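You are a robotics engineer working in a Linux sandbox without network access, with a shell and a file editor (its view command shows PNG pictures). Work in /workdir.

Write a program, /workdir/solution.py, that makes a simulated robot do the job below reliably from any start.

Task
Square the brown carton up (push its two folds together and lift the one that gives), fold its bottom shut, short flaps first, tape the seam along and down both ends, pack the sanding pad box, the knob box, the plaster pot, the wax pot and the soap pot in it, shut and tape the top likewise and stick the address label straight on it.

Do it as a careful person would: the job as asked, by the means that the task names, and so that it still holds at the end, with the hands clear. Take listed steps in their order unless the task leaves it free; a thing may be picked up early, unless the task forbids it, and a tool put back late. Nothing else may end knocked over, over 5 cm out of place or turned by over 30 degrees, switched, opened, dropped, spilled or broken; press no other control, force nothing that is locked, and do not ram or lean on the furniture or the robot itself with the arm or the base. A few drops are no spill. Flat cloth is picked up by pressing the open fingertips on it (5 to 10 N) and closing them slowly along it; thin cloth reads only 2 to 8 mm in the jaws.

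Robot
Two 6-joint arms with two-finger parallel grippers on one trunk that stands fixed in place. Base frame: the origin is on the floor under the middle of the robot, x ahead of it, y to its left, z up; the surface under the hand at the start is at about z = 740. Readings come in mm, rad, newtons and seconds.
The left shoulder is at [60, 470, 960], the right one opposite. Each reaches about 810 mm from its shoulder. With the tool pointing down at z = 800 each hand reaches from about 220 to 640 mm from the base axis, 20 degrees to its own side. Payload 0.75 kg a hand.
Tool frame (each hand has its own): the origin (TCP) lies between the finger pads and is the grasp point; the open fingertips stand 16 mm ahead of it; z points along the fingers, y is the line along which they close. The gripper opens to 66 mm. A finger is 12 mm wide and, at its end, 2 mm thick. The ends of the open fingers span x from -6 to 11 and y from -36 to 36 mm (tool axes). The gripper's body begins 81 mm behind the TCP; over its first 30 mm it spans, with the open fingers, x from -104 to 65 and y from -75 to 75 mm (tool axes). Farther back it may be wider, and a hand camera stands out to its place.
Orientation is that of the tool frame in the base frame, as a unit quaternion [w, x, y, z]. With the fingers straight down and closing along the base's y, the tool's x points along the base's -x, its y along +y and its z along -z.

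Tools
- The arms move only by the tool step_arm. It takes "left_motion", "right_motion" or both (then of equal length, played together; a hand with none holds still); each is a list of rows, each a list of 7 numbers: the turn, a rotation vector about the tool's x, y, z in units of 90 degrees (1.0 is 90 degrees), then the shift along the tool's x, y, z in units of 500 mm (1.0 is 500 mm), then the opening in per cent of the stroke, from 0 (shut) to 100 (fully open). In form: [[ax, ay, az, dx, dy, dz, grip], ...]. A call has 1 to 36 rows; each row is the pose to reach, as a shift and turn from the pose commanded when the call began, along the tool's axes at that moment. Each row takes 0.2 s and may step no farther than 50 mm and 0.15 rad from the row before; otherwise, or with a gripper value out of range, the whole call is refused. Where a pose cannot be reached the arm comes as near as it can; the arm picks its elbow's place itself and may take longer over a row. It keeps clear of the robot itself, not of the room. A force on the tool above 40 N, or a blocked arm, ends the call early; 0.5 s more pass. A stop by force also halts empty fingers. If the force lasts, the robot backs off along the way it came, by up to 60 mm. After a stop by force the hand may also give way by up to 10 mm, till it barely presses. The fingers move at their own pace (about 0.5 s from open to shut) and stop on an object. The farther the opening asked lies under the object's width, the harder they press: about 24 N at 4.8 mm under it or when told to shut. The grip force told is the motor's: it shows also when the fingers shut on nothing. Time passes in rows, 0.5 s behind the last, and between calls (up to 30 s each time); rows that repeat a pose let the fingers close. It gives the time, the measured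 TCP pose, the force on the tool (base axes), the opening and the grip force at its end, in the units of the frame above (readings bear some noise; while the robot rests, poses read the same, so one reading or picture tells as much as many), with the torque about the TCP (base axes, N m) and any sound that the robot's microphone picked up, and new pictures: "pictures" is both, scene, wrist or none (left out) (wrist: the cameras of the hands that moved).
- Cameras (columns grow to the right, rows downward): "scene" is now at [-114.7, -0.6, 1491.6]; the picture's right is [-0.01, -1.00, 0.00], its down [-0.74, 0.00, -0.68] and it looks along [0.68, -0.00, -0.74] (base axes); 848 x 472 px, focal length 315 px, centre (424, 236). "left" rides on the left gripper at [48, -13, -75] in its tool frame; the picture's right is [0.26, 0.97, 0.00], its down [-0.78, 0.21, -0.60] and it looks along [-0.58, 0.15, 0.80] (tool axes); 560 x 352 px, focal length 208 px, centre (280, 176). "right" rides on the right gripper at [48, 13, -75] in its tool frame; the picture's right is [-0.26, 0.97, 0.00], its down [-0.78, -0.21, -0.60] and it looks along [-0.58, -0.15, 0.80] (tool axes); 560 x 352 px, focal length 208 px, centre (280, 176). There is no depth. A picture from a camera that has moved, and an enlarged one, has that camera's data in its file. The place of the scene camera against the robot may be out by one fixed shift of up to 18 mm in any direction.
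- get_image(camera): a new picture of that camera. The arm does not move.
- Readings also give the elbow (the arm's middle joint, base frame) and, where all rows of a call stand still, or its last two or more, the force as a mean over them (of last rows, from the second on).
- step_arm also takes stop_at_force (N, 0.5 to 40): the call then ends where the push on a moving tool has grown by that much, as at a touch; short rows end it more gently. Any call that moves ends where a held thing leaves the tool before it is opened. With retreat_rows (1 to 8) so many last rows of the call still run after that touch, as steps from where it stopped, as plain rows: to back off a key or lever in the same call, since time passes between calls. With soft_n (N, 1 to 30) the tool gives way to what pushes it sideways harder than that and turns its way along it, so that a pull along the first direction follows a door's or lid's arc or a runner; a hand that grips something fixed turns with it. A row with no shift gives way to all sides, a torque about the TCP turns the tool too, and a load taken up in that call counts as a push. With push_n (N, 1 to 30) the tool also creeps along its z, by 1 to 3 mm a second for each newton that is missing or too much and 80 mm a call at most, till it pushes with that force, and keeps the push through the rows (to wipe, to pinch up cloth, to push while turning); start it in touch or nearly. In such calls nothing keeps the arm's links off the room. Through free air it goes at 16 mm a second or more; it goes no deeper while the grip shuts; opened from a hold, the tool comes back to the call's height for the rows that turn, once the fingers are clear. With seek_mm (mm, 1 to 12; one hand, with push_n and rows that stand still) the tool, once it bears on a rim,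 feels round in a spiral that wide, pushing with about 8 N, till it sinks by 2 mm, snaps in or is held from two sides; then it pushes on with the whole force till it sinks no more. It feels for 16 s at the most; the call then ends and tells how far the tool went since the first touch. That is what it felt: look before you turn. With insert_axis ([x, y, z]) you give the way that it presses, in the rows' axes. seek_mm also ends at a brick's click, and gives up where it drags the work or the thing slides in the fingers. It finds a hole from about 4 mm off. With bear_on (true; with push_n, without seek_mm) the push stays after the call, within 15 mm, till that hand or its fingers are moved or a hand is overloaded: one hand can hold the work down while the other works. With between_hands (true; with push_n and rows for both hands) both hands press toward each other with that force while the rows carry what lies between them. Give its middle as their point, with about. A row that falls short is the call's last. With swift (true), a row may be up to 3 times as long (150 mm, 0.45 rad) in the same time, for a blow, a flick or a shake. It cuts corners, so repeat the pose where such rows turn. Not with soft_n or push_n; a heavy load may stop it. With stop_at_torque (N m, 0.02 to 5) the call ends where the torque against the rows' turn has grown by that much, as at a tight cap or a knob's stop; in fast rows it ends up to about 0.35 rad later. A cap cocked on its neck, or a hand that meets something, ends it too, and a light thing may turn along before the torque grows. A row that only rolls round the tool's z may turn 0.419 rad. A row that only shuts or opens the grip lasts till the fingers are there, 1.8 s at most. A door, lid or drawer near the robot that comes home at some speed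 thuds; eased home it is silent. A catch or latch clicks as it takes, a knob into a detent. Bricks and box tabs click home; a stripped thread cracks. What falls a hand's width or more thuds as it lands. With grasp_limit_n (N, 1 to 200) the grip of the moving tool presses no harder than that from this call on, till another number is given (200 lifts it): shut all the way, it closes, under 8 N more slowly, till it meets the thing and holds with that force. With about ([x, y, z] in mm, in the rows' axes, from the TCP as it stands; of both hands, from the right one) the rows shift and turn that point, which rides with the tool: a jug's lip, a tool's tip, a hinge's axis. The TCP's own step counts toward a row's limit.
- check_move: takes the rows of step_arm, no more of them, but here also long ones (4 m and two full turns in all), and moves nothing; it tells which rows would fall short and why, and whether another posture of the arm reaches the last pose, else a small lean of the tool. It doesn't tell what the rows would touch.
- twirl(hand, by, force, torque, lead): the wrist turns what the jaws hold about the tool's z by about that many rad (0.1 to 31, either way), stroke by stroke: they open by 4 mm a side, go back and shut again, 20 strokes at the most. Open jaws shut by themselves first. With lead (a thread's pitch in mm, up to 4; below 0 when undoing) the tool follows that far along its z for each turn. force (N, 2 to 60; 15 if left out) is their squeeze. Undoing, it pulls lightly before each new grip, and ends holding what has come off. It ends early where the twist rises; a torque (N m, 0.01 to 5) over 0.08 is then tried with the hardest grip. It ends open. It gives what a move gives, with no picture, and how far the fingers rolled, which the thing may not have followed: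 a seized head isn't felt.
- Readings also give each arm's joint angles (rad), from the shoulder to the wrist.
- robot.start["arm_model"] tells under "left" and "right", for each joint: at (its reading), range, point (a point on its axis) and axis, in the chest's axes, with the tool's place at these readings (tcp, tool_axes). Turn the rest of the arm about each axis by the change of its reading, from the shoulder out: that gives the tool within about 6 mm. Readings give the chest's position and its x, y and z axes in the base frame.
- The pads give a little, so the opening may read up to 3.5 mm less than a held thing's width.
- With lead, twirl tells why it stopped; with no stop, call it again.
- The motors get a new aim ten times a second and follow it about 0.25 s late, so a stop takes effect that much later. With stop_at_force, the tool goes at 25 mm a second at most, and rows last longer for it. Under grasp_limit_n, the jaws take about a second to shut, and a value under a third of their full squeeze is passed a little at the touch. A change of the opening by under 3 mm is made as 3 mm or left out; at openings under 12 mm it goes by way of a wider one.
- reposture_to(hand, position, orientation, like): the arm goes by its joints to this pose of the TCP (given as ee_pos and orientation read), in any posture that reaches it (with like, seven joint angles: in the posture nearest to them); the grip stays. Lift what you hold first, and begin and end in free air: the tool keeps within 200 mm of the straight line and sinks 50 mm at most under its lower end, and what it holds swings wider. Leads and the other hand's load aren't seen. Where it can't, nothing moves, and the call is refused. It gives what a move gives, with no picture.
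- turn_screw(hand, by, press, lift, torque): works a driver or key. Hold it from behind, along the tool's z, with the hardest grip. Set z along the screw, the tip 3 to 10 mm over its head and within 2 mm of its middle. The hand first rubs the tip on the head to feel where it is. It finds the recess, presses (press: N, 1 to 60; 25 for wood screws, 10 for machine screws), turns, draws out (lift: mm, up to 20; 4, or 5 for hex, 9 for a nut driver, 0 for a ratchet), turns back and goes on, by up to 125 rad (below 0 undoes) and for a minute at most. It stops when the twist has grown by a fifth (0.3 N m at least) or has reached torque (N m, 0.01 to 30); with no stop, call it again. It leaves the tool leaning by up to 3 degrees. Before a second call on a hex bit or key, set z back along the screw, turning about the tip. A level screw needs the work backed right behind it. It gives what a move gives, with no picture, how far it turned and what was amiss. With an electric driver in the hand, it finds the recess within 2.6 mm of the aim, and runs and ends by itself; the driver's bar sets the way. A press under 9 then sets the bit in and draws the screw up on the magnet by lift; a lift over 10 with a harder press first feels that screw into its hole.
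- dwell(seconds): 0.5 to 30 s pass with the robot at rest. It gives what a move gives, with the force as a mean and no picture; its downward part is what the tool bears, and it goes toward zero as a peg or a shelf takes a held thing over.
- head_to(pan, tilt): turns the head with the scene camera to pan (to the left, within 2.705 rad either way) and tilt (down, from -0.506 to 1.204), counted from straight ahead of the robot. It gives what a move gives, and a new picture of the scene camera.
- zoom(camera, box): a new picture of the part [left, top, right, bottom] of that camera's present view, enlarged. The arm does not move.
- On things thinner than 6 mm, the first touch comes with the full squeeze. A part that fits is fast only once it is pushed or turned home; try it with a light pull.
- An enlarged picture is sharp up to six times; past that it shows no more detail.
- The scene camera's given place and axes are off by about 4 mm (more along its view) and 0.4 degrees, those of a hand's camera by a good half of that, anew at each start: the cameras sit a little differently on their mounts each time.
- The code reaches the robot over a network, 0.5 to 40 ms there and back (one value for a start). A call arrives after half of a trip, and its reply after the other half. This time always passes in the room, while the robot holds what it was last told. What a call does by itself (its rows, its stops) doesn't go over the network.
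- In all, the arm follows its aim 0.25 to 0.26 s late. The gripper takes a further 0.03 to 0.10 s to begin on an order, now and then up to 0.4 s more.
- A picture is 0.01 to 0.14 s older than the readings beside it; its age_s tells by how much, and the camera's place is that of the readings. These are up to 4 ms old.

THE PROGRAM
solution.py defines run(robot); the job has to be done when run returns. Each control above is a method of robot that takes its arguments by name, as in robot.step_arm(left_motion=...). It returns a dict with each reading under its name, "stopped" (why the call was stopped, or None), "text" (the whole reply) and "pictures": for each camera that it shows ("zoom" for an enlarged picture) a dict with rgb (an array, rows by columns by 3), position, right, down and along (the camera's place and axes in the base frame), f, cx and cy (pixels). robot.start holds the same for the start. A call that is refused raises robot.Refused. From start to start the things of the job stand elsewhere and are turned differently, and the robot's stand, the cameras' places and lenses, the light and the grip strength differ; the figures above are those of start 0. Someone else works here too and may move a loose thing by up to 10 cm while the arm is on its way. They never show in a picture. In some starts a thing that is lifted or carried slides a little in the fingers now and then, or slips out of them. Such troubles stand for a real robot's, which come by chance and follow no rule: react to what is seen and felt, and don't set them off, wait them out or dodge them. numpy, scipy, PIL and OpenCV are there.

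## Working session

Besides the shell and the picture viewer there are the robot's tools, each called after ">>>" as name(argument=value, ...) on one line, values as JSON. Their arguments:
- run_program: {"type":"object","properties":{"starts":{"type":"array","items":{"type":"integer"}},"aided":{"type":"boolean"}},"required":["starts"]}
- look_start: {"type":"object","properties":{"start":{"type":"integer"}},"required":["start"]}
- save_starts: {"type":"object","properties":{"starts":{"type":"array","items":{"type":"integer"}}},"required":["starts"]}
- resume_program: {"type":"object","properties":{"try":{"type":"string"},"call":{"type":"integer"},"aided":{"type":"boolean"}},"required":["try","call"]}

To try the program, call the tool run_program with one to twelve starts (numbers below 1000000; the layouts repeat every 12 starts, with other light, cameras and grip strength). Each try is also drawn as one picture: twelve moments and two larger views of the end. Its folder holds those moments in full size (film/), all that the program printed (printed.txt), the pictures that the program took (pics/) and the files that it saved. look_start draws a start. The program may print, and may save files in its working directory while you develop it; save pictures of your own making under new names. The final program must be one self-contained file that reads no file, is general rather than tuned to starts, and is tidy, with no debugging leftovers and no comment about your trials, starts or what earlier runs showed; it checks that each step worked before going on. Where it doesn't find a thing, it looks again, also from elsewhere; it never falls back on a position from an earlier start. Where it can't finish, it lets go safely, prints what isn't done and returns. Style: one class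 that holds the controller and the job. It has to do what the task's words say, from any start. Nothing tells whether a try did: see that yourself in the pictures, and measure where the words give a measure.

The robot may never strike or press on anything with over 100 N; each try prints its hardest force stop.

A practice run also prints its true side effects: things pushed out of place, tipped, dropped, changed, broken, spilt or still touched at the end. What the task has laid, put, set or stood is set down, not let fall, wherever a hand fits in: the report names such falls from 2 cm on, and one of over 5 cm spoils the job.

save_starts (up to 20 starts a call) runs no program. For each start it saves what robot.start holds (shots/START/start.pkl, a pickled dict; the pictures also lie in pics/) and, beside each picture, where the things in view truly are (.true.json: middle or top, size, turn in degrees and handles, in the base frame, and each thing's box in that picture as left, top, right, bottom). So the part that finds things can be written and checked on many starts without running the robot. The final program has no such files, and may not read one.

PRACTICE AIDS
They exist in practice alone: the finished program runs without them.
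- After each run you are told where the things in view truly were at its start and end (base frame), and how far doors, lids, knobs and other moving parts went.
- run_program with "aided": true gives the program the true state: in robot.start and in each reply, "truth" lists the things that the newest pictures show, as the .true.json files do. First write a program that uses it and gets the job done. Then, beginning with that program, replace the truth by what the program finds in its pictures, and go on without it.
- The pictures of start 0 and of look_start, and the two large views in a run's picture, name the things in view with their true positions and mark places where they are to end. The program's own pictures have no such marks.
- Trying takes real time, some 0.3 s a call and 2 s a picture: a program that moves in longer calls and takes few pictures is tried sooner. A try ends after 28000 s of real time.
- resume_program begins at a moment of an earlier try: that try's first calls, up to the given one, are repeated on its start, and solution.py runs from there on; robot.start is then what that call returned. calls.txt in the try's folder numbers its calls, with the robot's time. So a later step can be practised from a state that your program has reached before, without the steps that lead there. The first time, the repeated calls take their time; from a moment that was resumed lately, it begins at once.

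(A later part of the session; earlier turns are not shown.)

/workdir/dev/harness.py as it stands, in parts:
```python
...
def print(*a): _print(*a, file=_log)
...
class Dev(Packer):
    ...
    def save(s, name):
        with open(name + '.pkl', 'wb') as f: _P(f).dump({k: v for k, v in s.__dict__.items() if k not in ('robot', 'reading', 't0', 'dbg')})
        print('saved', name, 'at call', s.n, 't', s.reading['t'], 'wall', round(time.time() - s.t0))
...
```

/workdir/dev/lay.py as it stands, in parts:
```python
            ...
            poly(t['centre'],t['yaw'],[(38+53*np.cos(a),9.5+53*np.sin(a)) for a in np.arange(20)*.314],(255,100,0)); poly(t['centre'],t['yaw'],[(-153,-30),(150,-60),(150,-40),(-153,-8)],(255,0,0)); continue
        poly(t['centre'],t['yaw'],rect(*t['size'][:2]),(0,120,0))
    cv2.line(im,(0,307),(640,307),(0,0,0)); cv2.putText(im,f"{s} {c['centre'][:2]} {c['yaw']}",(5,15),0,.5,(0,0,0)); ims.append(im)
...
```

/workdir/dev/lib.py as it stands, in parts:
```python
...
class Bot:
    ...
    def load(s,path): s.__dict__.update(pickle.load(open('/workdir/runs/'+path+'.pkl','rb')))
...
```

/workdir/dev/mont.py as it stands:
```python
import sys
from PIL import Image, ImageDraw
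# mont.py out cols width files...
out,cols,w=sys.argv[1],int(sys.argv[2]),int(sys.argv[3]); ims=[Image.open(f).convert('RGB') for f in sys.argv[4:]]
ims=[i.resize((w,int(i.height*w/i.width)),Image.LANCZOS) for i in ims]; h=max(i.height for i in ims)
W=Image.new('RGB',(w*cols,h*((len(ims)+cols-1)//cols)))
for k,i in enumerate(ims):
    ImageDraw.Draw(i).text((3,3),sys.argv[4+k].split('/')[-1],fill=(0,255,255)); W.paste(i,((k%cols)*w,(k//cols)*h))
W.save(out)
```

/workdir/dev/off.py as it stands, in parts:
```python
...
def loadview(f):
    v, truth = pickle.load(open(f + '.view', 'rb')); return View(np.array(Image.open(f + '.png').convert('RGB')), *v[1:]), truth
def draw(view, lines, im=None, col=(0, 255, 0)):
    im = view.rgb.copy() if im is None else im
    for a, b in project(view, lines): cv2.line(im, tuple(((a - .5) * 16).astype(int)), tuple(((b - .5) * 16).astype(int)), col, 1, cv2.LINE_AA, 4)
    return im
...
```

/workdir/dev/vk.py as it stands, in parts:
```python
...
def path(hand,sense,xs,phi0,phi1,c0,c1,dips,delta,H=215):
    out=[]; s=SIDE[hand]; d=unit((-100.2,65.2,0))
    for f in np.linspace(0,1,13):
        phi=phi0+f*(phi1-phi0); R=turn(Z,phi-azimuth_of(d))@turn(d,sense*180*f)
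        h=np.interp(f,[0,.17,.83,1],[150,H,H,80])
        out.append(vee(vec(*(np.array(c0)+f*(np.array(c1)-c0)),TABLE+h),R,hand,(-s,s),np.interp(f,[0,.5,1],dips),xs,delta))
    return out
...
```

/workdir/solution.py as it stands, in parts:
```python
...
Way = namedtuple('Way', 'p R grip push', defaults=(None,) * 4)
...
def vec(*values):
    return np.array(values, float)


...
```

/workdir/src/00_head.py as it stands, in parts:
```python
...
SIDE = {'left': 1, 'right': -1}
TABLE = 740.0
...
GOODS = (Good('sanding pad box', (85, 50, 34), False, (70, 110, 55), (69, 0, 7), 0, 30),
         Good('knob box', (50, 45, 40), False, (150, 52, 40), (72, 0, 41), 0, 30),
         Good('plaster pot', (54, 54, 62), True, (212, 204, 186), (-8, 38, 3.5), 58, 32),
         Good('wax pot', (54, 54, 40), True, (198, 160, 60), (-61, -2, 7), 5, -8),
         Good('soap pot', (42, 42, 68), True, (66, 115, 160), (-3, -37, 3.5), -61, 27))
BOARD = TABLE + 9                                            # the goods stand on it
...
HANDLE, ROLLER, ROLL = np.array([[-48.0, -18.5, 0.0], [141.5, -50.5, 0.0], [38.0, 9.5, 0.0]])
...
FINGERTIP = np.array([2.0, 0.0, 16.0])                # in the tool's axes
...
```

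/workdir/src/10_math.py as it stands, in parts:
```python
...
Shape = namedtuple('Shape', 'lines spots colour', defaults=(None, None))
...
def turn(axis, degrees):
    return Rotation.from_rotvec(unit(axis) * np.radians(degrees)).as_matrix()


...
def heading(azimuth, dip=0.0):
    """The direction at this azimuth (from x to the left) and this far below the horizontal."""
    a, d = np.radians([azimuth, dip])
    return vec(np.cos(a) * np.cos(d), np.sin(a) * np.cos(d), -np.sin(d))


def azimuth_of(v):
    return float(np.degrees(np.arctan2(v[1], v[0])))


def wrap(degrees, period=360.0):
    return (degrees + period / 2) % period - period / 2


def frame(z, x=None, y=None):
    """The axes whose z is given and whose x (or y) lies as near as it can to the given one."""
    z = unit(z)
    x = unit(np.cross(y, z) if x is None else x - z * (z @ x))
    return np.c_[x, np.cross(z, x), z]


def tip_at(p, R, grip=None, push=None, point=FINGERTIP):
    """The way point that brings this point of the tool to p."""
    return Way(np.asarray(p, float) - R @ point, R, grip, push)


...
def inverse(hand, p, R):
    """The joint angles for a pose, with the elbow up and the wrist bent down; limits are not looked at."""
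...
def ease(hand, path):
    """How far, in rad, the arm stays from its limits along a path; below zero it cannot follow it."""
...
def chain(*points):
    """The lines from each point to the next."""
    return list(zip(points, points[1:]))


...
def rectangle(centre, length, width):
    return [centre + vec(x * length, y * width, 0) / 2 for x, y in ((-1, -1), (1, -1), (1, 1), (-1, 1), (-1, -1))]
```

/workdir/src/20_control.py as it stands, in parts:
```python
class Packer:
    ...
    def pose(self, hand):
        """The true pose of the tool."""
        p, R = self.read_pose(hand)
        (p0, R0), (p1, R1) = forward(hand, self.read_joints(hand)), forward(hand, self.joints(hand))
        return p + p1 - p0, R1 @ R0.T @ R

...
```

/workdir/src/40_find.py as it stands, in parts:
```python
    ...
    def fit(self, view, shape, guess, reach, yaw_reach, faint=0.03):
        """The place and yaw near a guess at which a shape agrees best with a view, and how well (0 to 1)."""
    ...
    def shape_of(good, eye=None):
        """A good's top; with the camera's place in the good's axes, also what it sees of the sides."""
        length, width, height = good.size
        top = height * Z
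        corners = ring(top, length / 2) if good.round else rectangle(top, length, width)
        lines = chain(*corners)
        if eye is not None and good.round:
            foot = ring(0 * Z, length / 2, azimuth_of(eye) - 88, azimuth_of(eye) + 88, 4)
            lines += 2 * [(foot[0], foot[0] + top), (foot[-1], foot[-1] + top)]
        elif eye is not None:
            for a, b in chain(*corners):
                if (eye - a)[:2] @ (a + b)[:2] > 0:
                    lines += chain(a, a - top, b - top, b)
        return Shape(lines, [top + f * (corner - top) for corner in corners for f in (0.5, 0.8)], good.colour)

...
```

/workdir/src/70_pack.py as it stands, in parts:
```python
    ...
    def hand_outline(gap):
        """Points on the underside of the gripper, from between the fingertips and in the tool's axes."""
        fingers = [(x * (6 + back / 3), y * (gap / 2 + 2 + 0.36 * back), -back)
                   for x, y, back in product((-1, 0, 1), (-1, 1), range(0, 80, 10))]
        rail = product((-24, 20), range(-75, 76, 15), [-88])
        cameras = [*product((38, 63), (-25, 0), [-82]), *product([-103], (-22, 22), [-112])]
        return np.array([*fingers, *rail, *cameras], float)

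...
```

View /workdir/tmp/m.png

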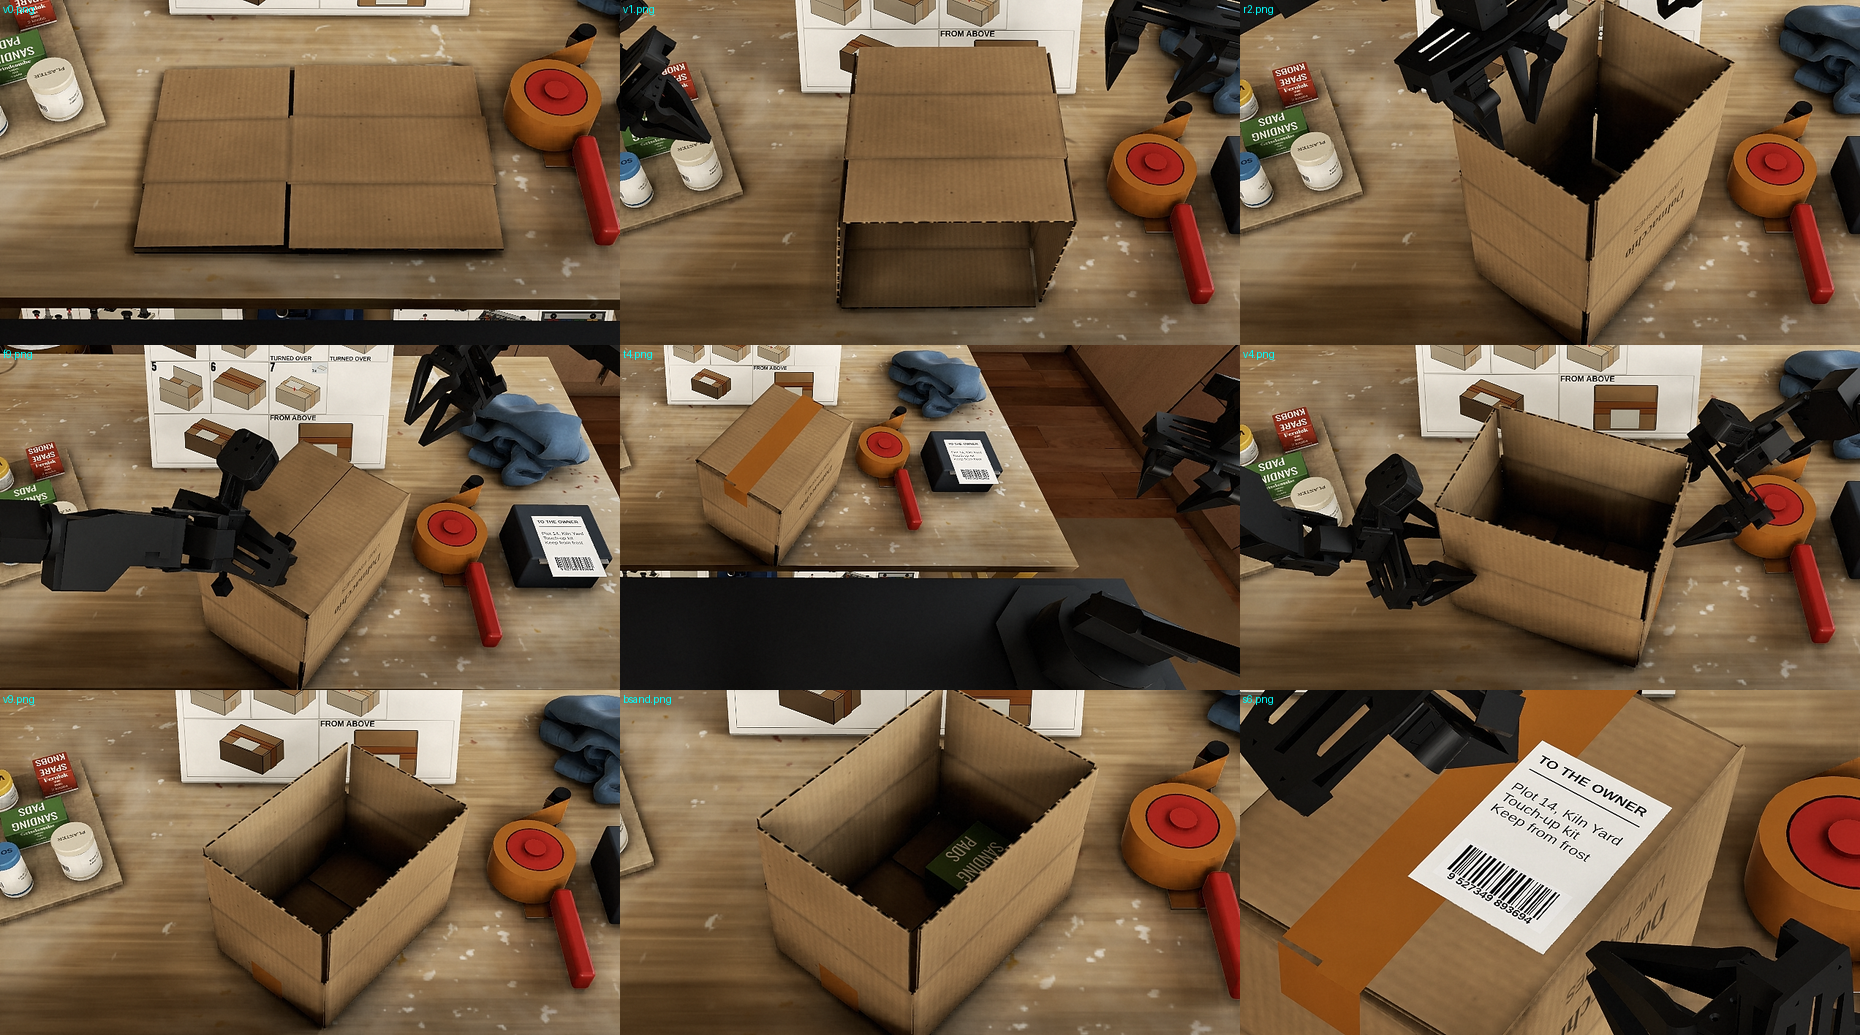

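```bash
cd /workdir; sed -i "s/        poly(t\['centre'\],t\['yaw'\],rect/        if 'yaw' not in t: print(s,n,t); continue\n        poly(t['centre'],t['yaw'],rect/" dev/lay.py; rm tmp/m.png; python dev/lay.py | tail -n +2 | cut -c1-220 | head -14
```

```text
4 blue work shorts {'name': 'blue work shorts', 'centre': [744.0, -527.0, 773.0], 'corners': [[893.0, -564.0, 742.0], [868.0, -445.0, 743.0], [639.0, -471.0, 741.0], [670.0, -619.0, 774.0]], 'top_z': 855.0, 'own_corners'
5 blue work shorts {'name': 'blue work shorts', 'centre': [744.0, -477.0, 773.0], 'corners': [[893.0, -514.0, 742.0], [868.0, -395.0, 743.0], [639.0, -421.0, 741.0], [670.0, -569.0, 774.0]], 'top_z': 855.0, 'own_corners'
11 blue work shorts {'name': 'blue work shorts', 'centre': [744.0, -477.0, 773.0], 'corners': [[893.0, -514.0, 742.0], [868.0, -395.0, 743.0], [639.0, -421.0, 741.0], [670.0, -569.0, 774.0]], 'top_z': 855.0, 'own_corners
```

View /workdir/tmp/m.png

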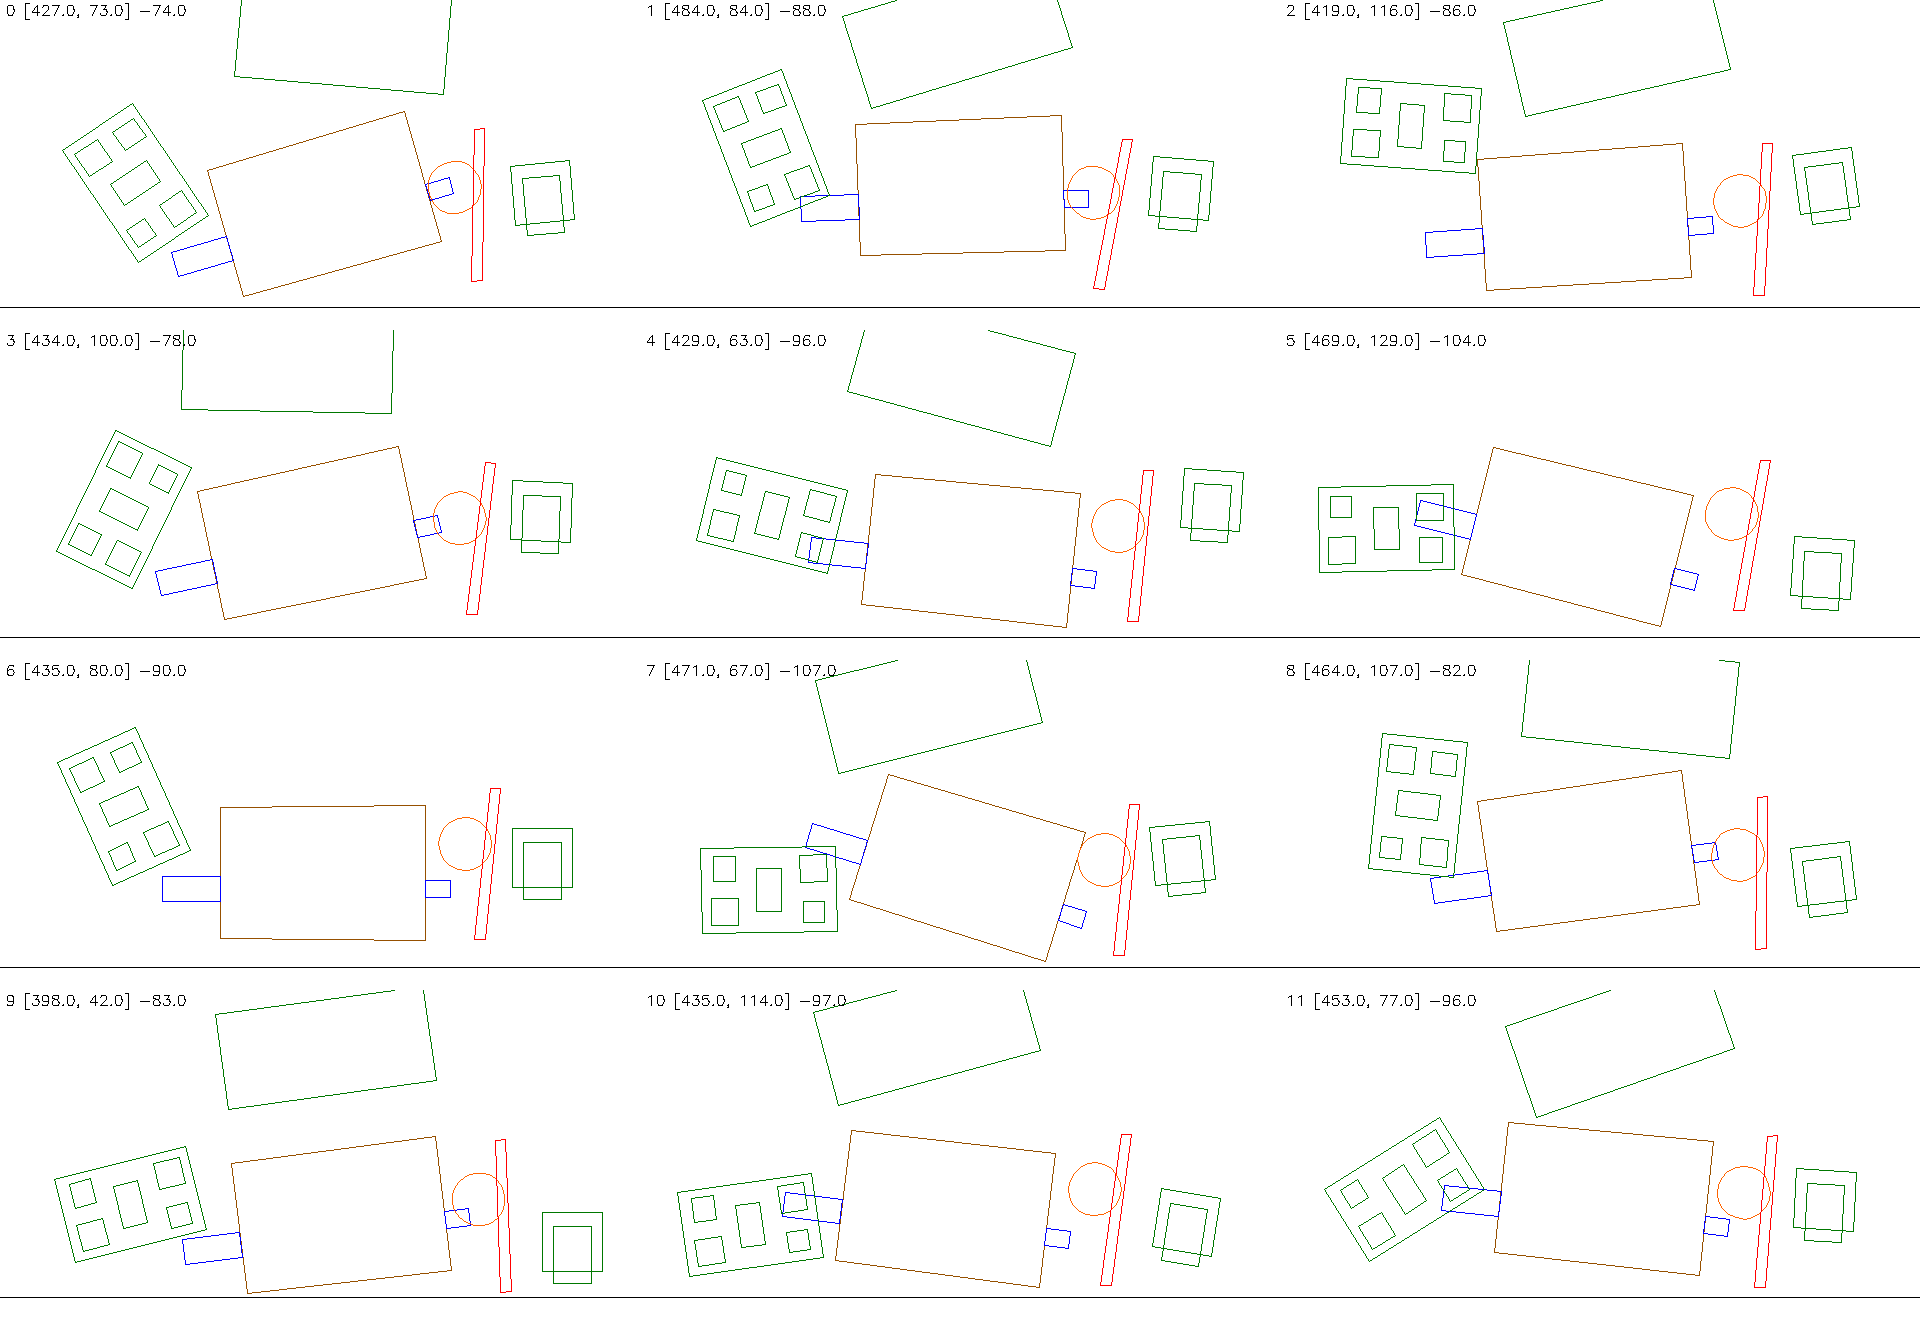

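```bash
cd /workdir; cat > dev/t.py <<'E'
import sys,time; sys.path.insert(0,'/workdir/dev'); from off import *
for s in [0,1,2,3,4,5,7,8,9,10,11]:
    T={}
    for f in glob.glob(f'shots/{s}/pics/*.true.json'):
        d=json.load(open(f))
        for t in (d if isinstance(d,list) else d['things']): T[t['name']]=t
    for n in ('all','right','wsan','wkno','wpla','wwax','wsoa','wgun'):
        if not os.path.exists(f'runs/055_start{s}/{n}.view'): continue
        t=loadview(f'runs/055_start{s}/{n}')[1]
        for k in t:
            if k in T and 'centre' in t[k] and np.linalg.norm(vec(*t[k]['centre'])-T[k]['centre'])>3: print(s,n,k,vec(*t[k]['centre'])-T[k]['centre'],t[k].get('yaw'),T[k].get('yaw')); T[k]=t[k]
E
python dev/t.py; cat runs/055_start3/printed.txt | head; ls runs/055_start3
```

```text
all.png
all.view
cal.pkl
calls.txt
film
film.png
flat.png
flat.view
goods.png
goods.view
log.txt
pics
printed.txt
right.png
right.view
solution.py
wgun.png
wgun.view
wkno.png
wkno.view
wpla.png
wpla.view
wsan.png
wsan.view
wsoa.png
wsoa.view
wwax.png
wwax.view
```

```bash
cd /workdir; cat > dev/t.py <<'E'
import sys,time; sys.path.insert(0,'/workdir/dev'); from off import *
def poke(flat,hand,along,height,lean=15,grip=100.,w=-33):
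    s=SIDE[hand]; u=flat.R[:,0]; R=frame(heading(azimuth_of(u)+90-90*s,90-lean),y=-u)
    return tip_at(flat.p+flat.R@vec(along-120,w,height),R,grip,None,vec(2,.33*s*grip,16))
def pts(w):
    f=Way(np.zeros(3),np.eye(3)); o={}
    for h,L in (('left',((-9,4,15,100),(2,2,22,100),(14,0,30,100),(57,0,38,100),(74,0,43,0))),('right',((419,8.5,15,100),))):
        o[h]=np.concatenate([(lambda k:k.p+(P.hand_outline(a[3]*.66)+FINGERTIP)@k.R.T)(poke(f,h,*a,w=w)) for a in L])
    return o
def room(size,rnd,pose,points):
    q=np.abs((points-pose.p)@pose.R); b=np.hypot(q[...,0],q[...,1])-size[0]/2 if rnd else (q[...,:2]-vec(*size[:2])/2).max(-1)
    return np.maximum(b,points[...,2]-pose.p[2]-size[2]).min(-1)
edge=np.array([(u,w,0) for u in (-120,291) for w in range(-135,136,15)],float)
for s in range(12):
    T=loadview(f'runs/055_start{s}/wgun' if s!=6 else 'runs/024_start6/label')[1]
    if s==6: T={**loadview('runs/024_start6/s0')[1],**loadview('runs/024_start6/goods')[1],**T}
    W=lambda n,z:Way(vec(*T[n]['centre'][:2],z),turn(Z,T[n]['yaw'])); gun=W('red tape gun',740)
    goods=[(g.size,g.round,W(g.name,BOARD)) for g in GOODS]; guns=[((106,106,56),True,Way(gun.p+gun.R@ROLL,gun.R)),((130,22,43),False,Way(gun.p+gun.R@vec(-88,-18.5,0),gun.R))]
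    out=f'{s}'
    for ws,xs,yaws in (((-33,),(430,),(-90,)),((-33,),(415,425,435,445,455),range(-100,-79,5)),((-44,-33,0,33),(415,425,435,445,455),range(-100,-79,5))):
        best=[]
        for w in ws:
            H=pts(w)
            for x,y,yaw in product(xs,range(20,130,4),yaws):
                R=turn(Z,yaw); f=lambda p:p@R.T+vec(x,y,740)
                r=(min(room(*o,f(H['left'])) for o in goods),min(room(*o,f(H['right'])) for o in guns),min(room(*o,f(edge)) for o in guns)+4,room((170,270,9),False,W('goods board',740),f(edge))+6)
                best.append((min(min(r),15)-.02*abs(x-430)-.1*abs(yaw+90),w,x,y,yaw,vec(*r).round()))
        b=max(best,key=lambda b:b[0]); out+=f' | {b[1:5]} {b[5]}'
    print(out)
E
python dev/t.py
```

```text
0 | (-33, 430, 72, -90) [ 3.  9.  1. 32.] | (-33, 415, 84, -90) [10. 21. 13. 22.] | (-44, 415, 88, -90) [20. 33. 17. 19.]
1 | (-33, 430, 128, -90) [23. 18. 55. 18.] | (-33, 425, 120, -90) [31. 16. 47. 25.] | (-44, 425, 100, -90) [37. 15. 27. 39.]
2 | (-33, 430, 116, -90) [40. 13. 57. 16.] | (-33, 415, 112, -90) [56. 15. 53. 21.] | (-44, 425, 112, -90) [57. 16. 53. 20.]
3 | (-33, 430, 104, -90) [63. 16. 43. 44.] | (-33, 425, 96, -90) [72. 17. 35. 53.] | (-44, 425, 76, -90) [94. 21. 15. 71.]
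4 | (-33, 430, 72, -90) [19. 13. 49. 35.] | (-33, 415, 68, -90) [24. 17. 45. 39.] | (-44, 425, 64, -90) [28. 16. 41. 40.]
5 | (-33, 430, 100, -90) [25. 15. 23. 76.] | (-33, 425, 92, -90) [30. 18. 16. 83.] | (-44, 425, 92, -90) [31. 25. 16. 83.]
6 | (-33, 430, 72, -90) [66. 15. 23. 60.] | (-33, 425, 68, -90) [70. 19. 19. 62.] | (-44, 425, 68, -90) [71. 30. 19. 62.]
7 | (-33, 430, 84, -90) [ 2.  4. 32. 47.] | (-33, 415, 68, -95) [11. 27. 11. 52.] | (-44, 415, 64, -90) [15. 12. 12. 67.]
8 | (-33, 430, 120, -90) [30. 16. 56. 45.] | (-33, 425, 116, -90) [37. 16. 52. 49.] | (-44, 425, 100, -90) [53. 15. 36. 65.]
9 | (-33, 430, 68, -90) [ 3.  4. 45. 41.] | (-33, 435, 44, -100) [18. 20. 15. 45.] | (-44, 415, 44, -95) [23. 21. 18. 54.]
10 | (-33, 430, 112, -90) [ 6.  6. 42. 43.] | (-33, 425, 92, -95) [25. 20. 18. 52.] | (-44, 425, 92, -95) [18. 31. 18. 52.]
11 | (-33, 430, 104, -90) [18. 10. 52. 12.] | (-33, 425, 80, -95) [19. 16. 24. 32.] | (-44, 415, 100, -90) [26. 17. 48. 15.]
```

```bash
cd /workdir; cat > dev/lays.py <<'E'
import sys,time; sys.path.insert(0,'/workdir/dev'); from off import *
def layout(s):
    T=loadview(f'runs/055_start{s}/wgun' if s!=6 else 'runs/024_start6/label')[1]
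    if s==6: T={**loadview('runs/024_start6/s0')[1],**loadview('runs/024_start6/goods')[1],**T}
    W=lambda n,z,y=0:Way(vec(*T[n]['centre'][:2],z),turn(Z,T[n]['yaw']+y))
    return SimpleNamespace(goods={g:W(g.name,BOARD) for g in GOODS},gun=W('red tape gun',769),flat=W('brown carton',740),label=W('address label',815,90),board=W('goods board',740))
E
cat > dev/t.py <<'E'
from lays import *
g=GOODS[0]
for s in range(12):
    L=layout(s); pose=L.goods[g]; o=f'{s} {pose.p[:2]} '
    for side in (0,180):
        az=wrap(azimuth_of(pose.R[:,0])+side); o+=f' | az{az:.0f} '
        for lean in (10,20,30,40):
            R=frame(heading(az,90-lean),x=-heading(az)); path=[tip_at(pose.p+14*Z+d,R) for d in (-70*R[:,2],0*Z,140*Z)]
            try: o+=f"{ease('left',path):.2f} "; q=fmt(inverse('left',*path[1][:2])) if lean==30 else q if lean>30 else 0
            except Trouble: pass
        o+=str(q).replace(' ','')
    print(o)
E
cd dev; python t.py
```

```text
0 [494. 369.]  | az124 0.49 0.40 0.28 0.04 [21,51,70,-17,85,150] | az-56 0.53 0.40 0.36 0.44 [2,29,115,56,29,-102]
1 [564. 388.]  | az111 0.33 0.23 0.06 -1.00 [18,61,50,-23,90,134] | az-69 0.44 0.46 0.46 0.43 [-2,41,91,41,46,-99]
2 [608. 378.]  | az176 -1.00 -1.00 -1.00 -1.00 0 | az-4 0.36 0.44 0.14 -0.07 [11,38,95,-12,17,17]
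3 [501. 392.]  | az-116 0.53 0.48 0.40 0.32 [-2,44,84,28,70,-132] | az64 0.58 0.57 0.54 0.49 [24,36,101,-41,50,116]
4 [489. 376.]  | az-14 0.43 0.16 -0.12 -0.11 [12,25,124,48,1,-50] | az166 -0.12 -0.12 -0.12 -1.00 [13,54,63,-1,93,179]
5 [463. 427.]  | az1 0.37 0.10 -0.06 -0.03 [9,21,132,-119,5,127] | az-179 -0.04 -0.05 -0.06 -0.06 [5,48,76,3,86,-175]
6 [567. 392.]  | az114 0.31 0.21 -0.03 -1.00 [18,62,46,-22,92,135] | az-66 0.44 0.46 0.46 0.44 [-2,40,91,41,45,-98]
7 [400. 382.]  | az-179 0.07 0.03 0.01 0.01 [11,39,94,6,76,-171] | az1 0.27 0.05 0.04 0.05 [21,17,142,-123,13,143]
8 [569. 364.]  | az84 0.34 0.30 0.24 0.16 [23,53,65,-30,74,119] | az-96 0.37 0.35 0.31 0.25 [0,49,73,33,65,-112]
9 [431. 379.]  | az-166 0.24 0.19 0.16 0.14 [8,42,87,11,79,-163] | az14 0.36 0.18 0.16 0.29 [24,20,134,-85,18,119]
10 [390. 419.]  | az-172 0.08 0.04 0.02 0.01 [5,37,99,7,74,-171] | az8 0.24 0.03 0.06 0.02 [16,15,146,-125,15,148]
11 [461. 391.]  | az32 0.46 0.34 0.33 0.44 [24,25,123,-63,28,111] | az-148 0.47 0.39 0.34 0.24 [3,44,83,17,79,-153]
```

```bash
cd /workdir; python - <<'E'
p='src/40_find.py'; s=open(p).read()
s+='''
    def find_sleeve(self, view, guess):
        """The opened carton lying on its long wall: the place under its middle, or None where it is not square."""
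        def shape(angle):
            top = 170 * heading(0, -angle) * vec(1, 0, 1) + 5 * Z
            near = [vec(x, -135, 2) - top * X / 2 for x in (-118, 118)]
            lines = chain(*rectangle(top - top * X / 2, 238, 270)) + chain(*near)
            return Shape(lines + [(vec(x, -131, 8) - top * X / 2, vec(x, -131, -6) + top - top * X / 2) for x in (-122, 122)])

        fits = {angle: self.fit(view, shape(angle), guess, 60, 15) for angle in range(66, 100, 4)}
        angle = max(fits, key=lambda angle: fits[angle][1])
        self.dbg = fits[angle][1], shape(angle), angle
        return fits[angle][0] if fits[angle][1] > 0.35 and angle > 76 else None

    def find_carton(self, view, guess, height, reach=110):
        """The standing carton, whose top edges are at this height, or None."""
        lines = box_edges(rectangle(height * Z, 247, 177), (view.origin - guess.p) @ guess.R)
        pose, score = self.fit(view, Shape(lines), guess, reach, reach / 4)
        self.dbg = score, Shape(lines)
        return pose if score > 0.3 else None
'''
s=s.replace('''        elif eye is not None:
            for a, b in chain(*corners):
                if (eye - a)[:2] @ (a + b)[:2] > 0:
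                    lines += chain(a, a - top, b - top, b)
''','''        elif eye is not None:
            lines = box_edges(corners, eye)
''')
open(p,'w').write(s)
p='src/10_math.py'; s=open(p).read()
s+='''

def box_edges(corners, eye):
    """The edges that are seen from eye of an upright box with these top corners round the z axis."""
    lines = chain(*corners)
    for a, b in chain(*corners):
        if (eye - a)[:2] @ (a + b)[:2] > 0:
            lines += chain(a, a - a * Z, b - b * Z, b)
    return lines
'''
open(p,'w').write(s)
E
cat > dev/t.py <<'E'
from lays import *
fs=[]
for f,h,g in (('026_start6/v1',0,(435,5,-90)),('031_start6/r2',270,(400,-45,-40)),('036_start6/f9',188,(400,-45,-40)),('044_start6/t4',188,(400,-45,-40)),('049_start6/v9',188,(400,-45,-40)),('050_start6/bsand',188,(400,-45,-40))):
    v,t=loadview('runs/'+f); G=Way(vec(*g[:2],TABLE),turn(Z,g[2])); t0=time.time()
    w=P.find_carton(v,G,h) if h else P.find_sleeve(v,G)
    l,r=t.get('brown carton left wall'),t.get('brown carton right wall'); m=(vec(*l['centre'])+r['centre'])/2 if l and r else None
    print(f,w and (w.p,round(azimuth_of(w.R[:,0]),1)),round(P.dbg[0],2),P.dbg[2:],m,m is None or round(azimuth_of(vec(*r['centre'])-l['centre']),1),t['brown carton']['centre'],t['brown carton']['yaw'],round(time.time()-t0,1))
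    if w: fs.append(f'tmp/o{len(fs)}.png'); Image.fromarray(draw(v,np.array(P.dbg[1].lines,float)@w.R.T+w.p)).save(fs[-1])
os.system('python dev/mont.py tmp/m.png 3 640 '+' '.join(fs))
E
cd dev; python t.py
```

```text
026_start6/v1 (array([443.4, -22.7, 740. ]), -89.7) 0.51 (86,) [440.5 -14.  828. ] -89.3 [440.0, -5.0, 742.0] -89.0 0.6
031_start6/r2 (array([405. , -44.3, 740. ]), -40.0) 0.54 () [398.  -44.5 876. ] -38.8 [343.0, -112.0, 876.0] -39.0 0.2
036_start6/f9 (array([391.3, -52. , 740. ]), -36.0) 0.49 () [389. -52. 876.] -35.6 [335.0, -120.0, 876.0] -36.0 0.2
044_start6/t4 (array([396.3, -51.3, 740. ]), -35.0) 0.56 () [390.  -48.5 876. ] -34.8 [338.0, -118.0, 876.0] -35.0 0.2
049_start6/v9 (array([411.8, -29.3, 740. ]), -42.7) 0.49 () None True [464.0, 40.0, 793.0] -42.0 0.2
050_start6/bsand (array([409.7, -30. , 740. ]), -41.4) 0.47 () None True [464.0, 40.0, 793.0] -42.0 0.3
```

View /workdir/tmp/m.png

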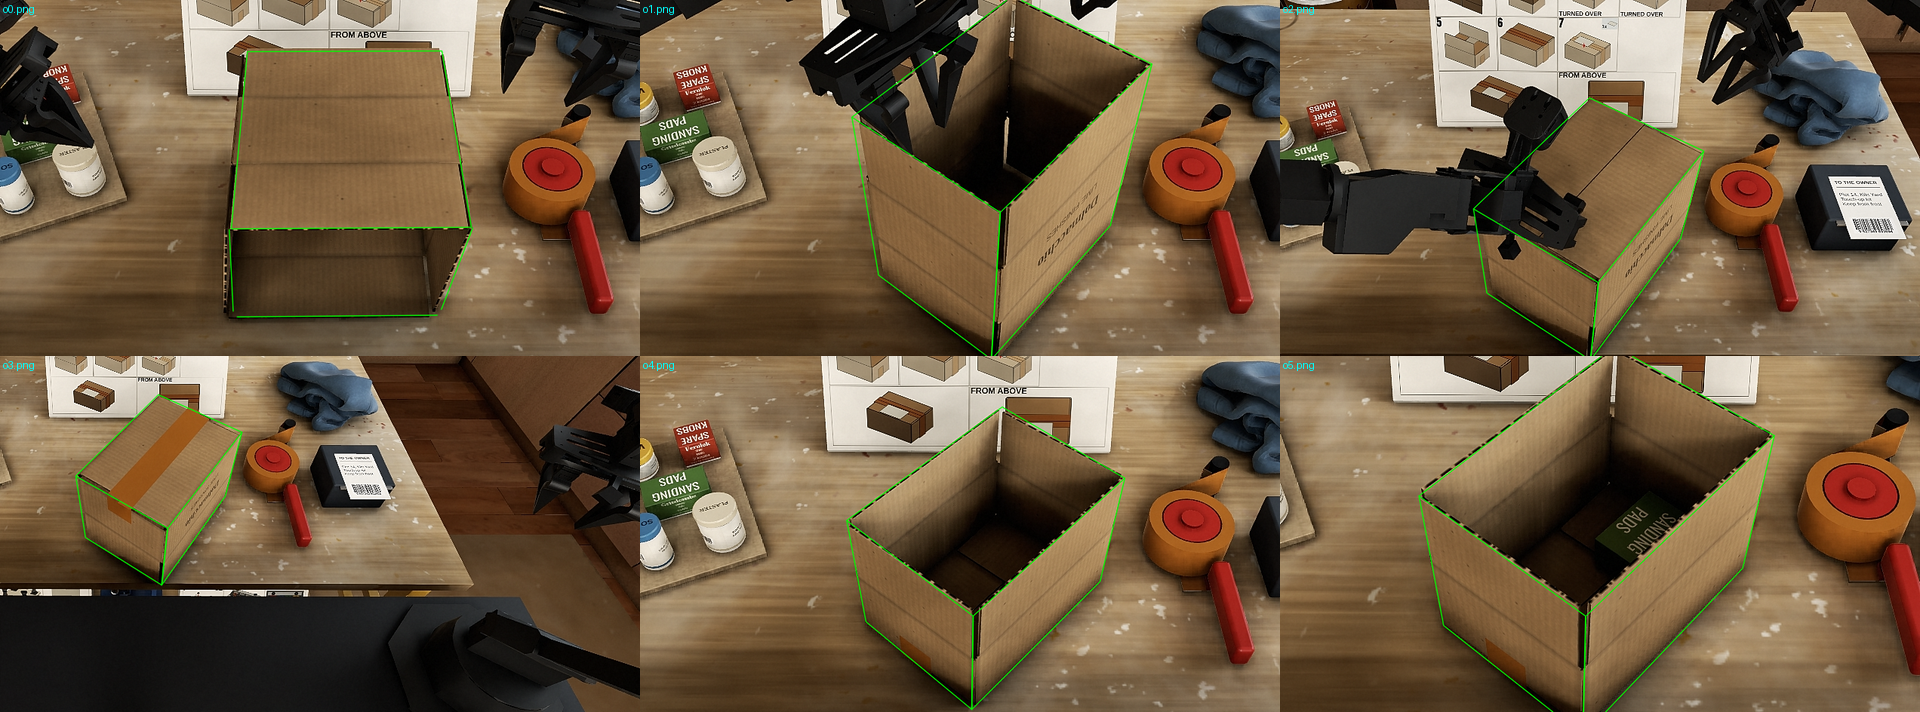

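```bash
cd /workdir; cat runs/044_start6/log.txt | cut -c1-230; sed -n '/^def run/,$p' runs/044_start6/solution.py; sed -n '/^def run/,$p' runs/052_start6/solution.py; sed -n '/^def run/,$p' runs/037_start6/solution.py
```

```text
137 (135.5, -58, 85, 4) [127.8   2.7 -57.1] -2.0
   [138] !! heard: rip, rip
138 (135.5, -8, 85, 4) [120.9   1.1  -9.4] -3.0
139 (123.5, 12, 80, 0, 6) [128.5  -7.8   3.4] 3.0
   [140] !! heard: rip, rip
140 (90, 12, 55, 0, 8) [87.  -0.3  9.4] 3.0
   [141] !! heard: rip
141 (54, 12, 55, 0, 8) [51.5 -0.3  9.6] 3.0
   [144] !! heard: rip, rip, rip
144 (-30, 12, 55, 0, 8) [-33.    0.1   9.3] 3.0
   [145] !! heard: rip, rip
145 (-105, 12, 48, 0, 8) [-109.     0.6    8. ] 3.0
saved edge at call 145 t 237.9 wall 82
   [146] !! heard: rip
146 (-136, 2, 40, 0, 3) [-138.7    3.    -0.8] 1.0
[147] t0 roller [-138.7    3.    -0.8] F[ 2. -1. -3.] w21.8 low 909.0 tilt 88 in tool [ 49.7 -15.7  28.4] [-14.4   2.  -38.6] C[334.0, -124.0, 876.0] -36.0 90 89.9 90.3
148 (-135.5, 0, 40, 5, 1) [-123.4   10.2   10.4] -6.0
[149] t1 roller [-123.4   10.2   10.4] F[-14.  10.  -1.] w21.8 low 915.0 tilt 89 in tool [ 51.4 -14.6  27.4] [-15.9   0.6 -38.6] C[336.0, -125.0, 876.0] -35.0 90 89.9 90.3
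150 (-135.5, -25, 40, 5) [-122.    11.8   11.7] -15.0
   [151] !! heard: rip
151 (-135.5, -55, 40, 5) [-118.2   -2.   -36. ] -13.0
[152] t2 roller [-118.2   -2.   -36. ] F[-9.  6. -3.] w22.4 low 860.0 tilt 89 in tool [ 53.1 -10.8  26.5] [-17.   -2.9 -37.3] C[336.0, -125.0, 876.0] -35.0 90 89.9 90.2
   [153] !! heard: snap
153 (-135.5, -55, 58, 3) [-121.4   -2.1  -43.7] -12.0
[163] p0 | r tip[ 414. -320.3 762.6] e[2.1 1. 1.6] 0.8d F[ 1. -0. 1.] w21.8
      gun [468.0, -299.0, 777.0] 1.0 3 [[375.0, -319.0, 783.0]] [307.0, 125.0, 58.0] in tool [ 57.7 -18.7   2.2] [-35.4   0.4  -4.6]
[165] p1 | r tip[ 412. -319.8 751. ] e[2.1 1.6 2. ] 0.8d F[ 1. -2. 5.] w21.8
      gun [466.0, -299.0, 769.0] 1.0 0 [[372.0, -318.0, 769.0]] [307.0, 125.0, 58.0] in tool [ 57.7 -18.3  -1.6] [-36.4   0.1  -2.3]
[167] p2 | r tip[ 412. -319.8 751. ] e[2.1 1.6 2. ] 0.8d F[-0. -0. 0.] w46.7
      gun [466.0, -299.0, 769.0] 1.0 0 [[372.0, -318.0, 769.0]] [307.0, 125.0, 58.0] in tool [ 57.7 -18.3  -1.6] [-36.4   0.1  -2.3]
[171] t4 | r tip[ 211.2 -557.8 1000.5] e[ 0.7 -1.3 2.4] 1.2d F[ 4. -2. 2.] w46.7
       pose [391.5 -50.8 740. ] -34.8
saved back at call 172 t 288.1 wall 200
def run(robot):
    b=Dev(robot,'037_start6/hang'); OBST['carton']=((390,-54),-35.6,(247,177,186),0)
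    s,c=np.sin(np.radians(47.5)),np.cos(np.radians(47.5)); H=np.c_[(c,0,s),(0,-1,0),(s,0,-c)]; b.held=Way(vec(46.8,-18,30.8),H)
    arm=b.arms['right']; arm.contact=b.held.p+H@ROLLER; arm.weight=4.0; arm.bias*=0
    rim=Way(vec(390.5,-54.3,TABLE+188),turn(Z,-35.6)); u,w=rim.R[:,0],rim.R[:,1]
    b.draw_tape(rim)
    b.shift(left=vec(-20,150,60)); b.park('left')
    b.move(right=b.gun_way(rim.p+150*u+50*Z,-u,85))
    gun=Way(vec(455.5,-302.3,769),turn(Z,0.9))
    b.put_gun_back(gun); b.park('right')
    if not DRY: b.keep(b.look_at(rim.p-60*u-40*Z,(260,260,160)),'t3'); b.gun_state('t4'); b.tpose()
    b.save('back')
def run(robot):
    b=Dev(robot,'044_start6/back'); OBST['carton']=((391,-51),-35,(247,177,186),0); OBST['gun']=((470,-290),0,(130,160,56),1)
    lab=Way(vec(440.5,-447,815),turn(Z,0))
    def grip(lab,g,back=0,d=(0,0,0),rel=75,dip=12):
        z=lab.R@heading(rel,dip); return tip_at(lab.p+lab.R@(vec(-47,-22,0)+d)-back*z,frame(z,y=-Z*Y_),g)
    def S(n):
        b.rep(n,['right'])
        if DRY: return
        b.keep(b.look_at(b.point('right')+vec(35,15,0),(140,140,90)),'s'+n); b.keep(b.look_from('right'),'w'+n); print('     ',b.truth['address label'])
    Y_=max((1,-1),key=lambda s:ease('right',[tip_at(lab.p,frame(heading(75,12),y=-Z*s))]*2)); print(Y_)
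    b.enter(right=[grip(lab,50.,60,(0,0,110))],grip=50.); b.move(right=grip(lab,50.,45)); b.settle('right'); S('0')
    b.move(right=grip(lab,50.),step=10); b.settle('right'); S('1')
    b.move(right=Way(grip=0.)); S('2'); b.save('grip')
    for i,d in enumerate(((-10,0,5),(-30,0,15),(-50,0,40),(-60,0,100))):
        b.move(right=grip(lab,0.,0,d),step=6); S(str(3+i))
    b.save('label')
def run(robot):
    b=Dev(robot,'036_start6/shut'); OBST['carton']=((390,-54),-35.6,(247,177,186),1)
    gun=Way(vec(455.5,-302.3,769),turn(Z,0.9))
    b.take_gun(gun); b.save('gun')
    s,c=np.sin(np.radians(62)),np.cos(np.radians(62)); H=np.c_[(c,0,s),(0,-1,0),(s,0,-c)]; b.held=Way(-H@HANDLE,H)
    u=heading(-35.6); rim=vec(390.5,-54.3,TABLE+186)
    b.enter(right=[b.gun_way(rim+190*u-10*Z,-u,85)])
    b.settle('right'); b.gun_state('g900'); b.save('hang')
    if not DRY: b.keep(b.look_from('right'),'g901'); b.keep(b.look_at(rim+180*u+20*Z,(150,150,120)),'g902')
```

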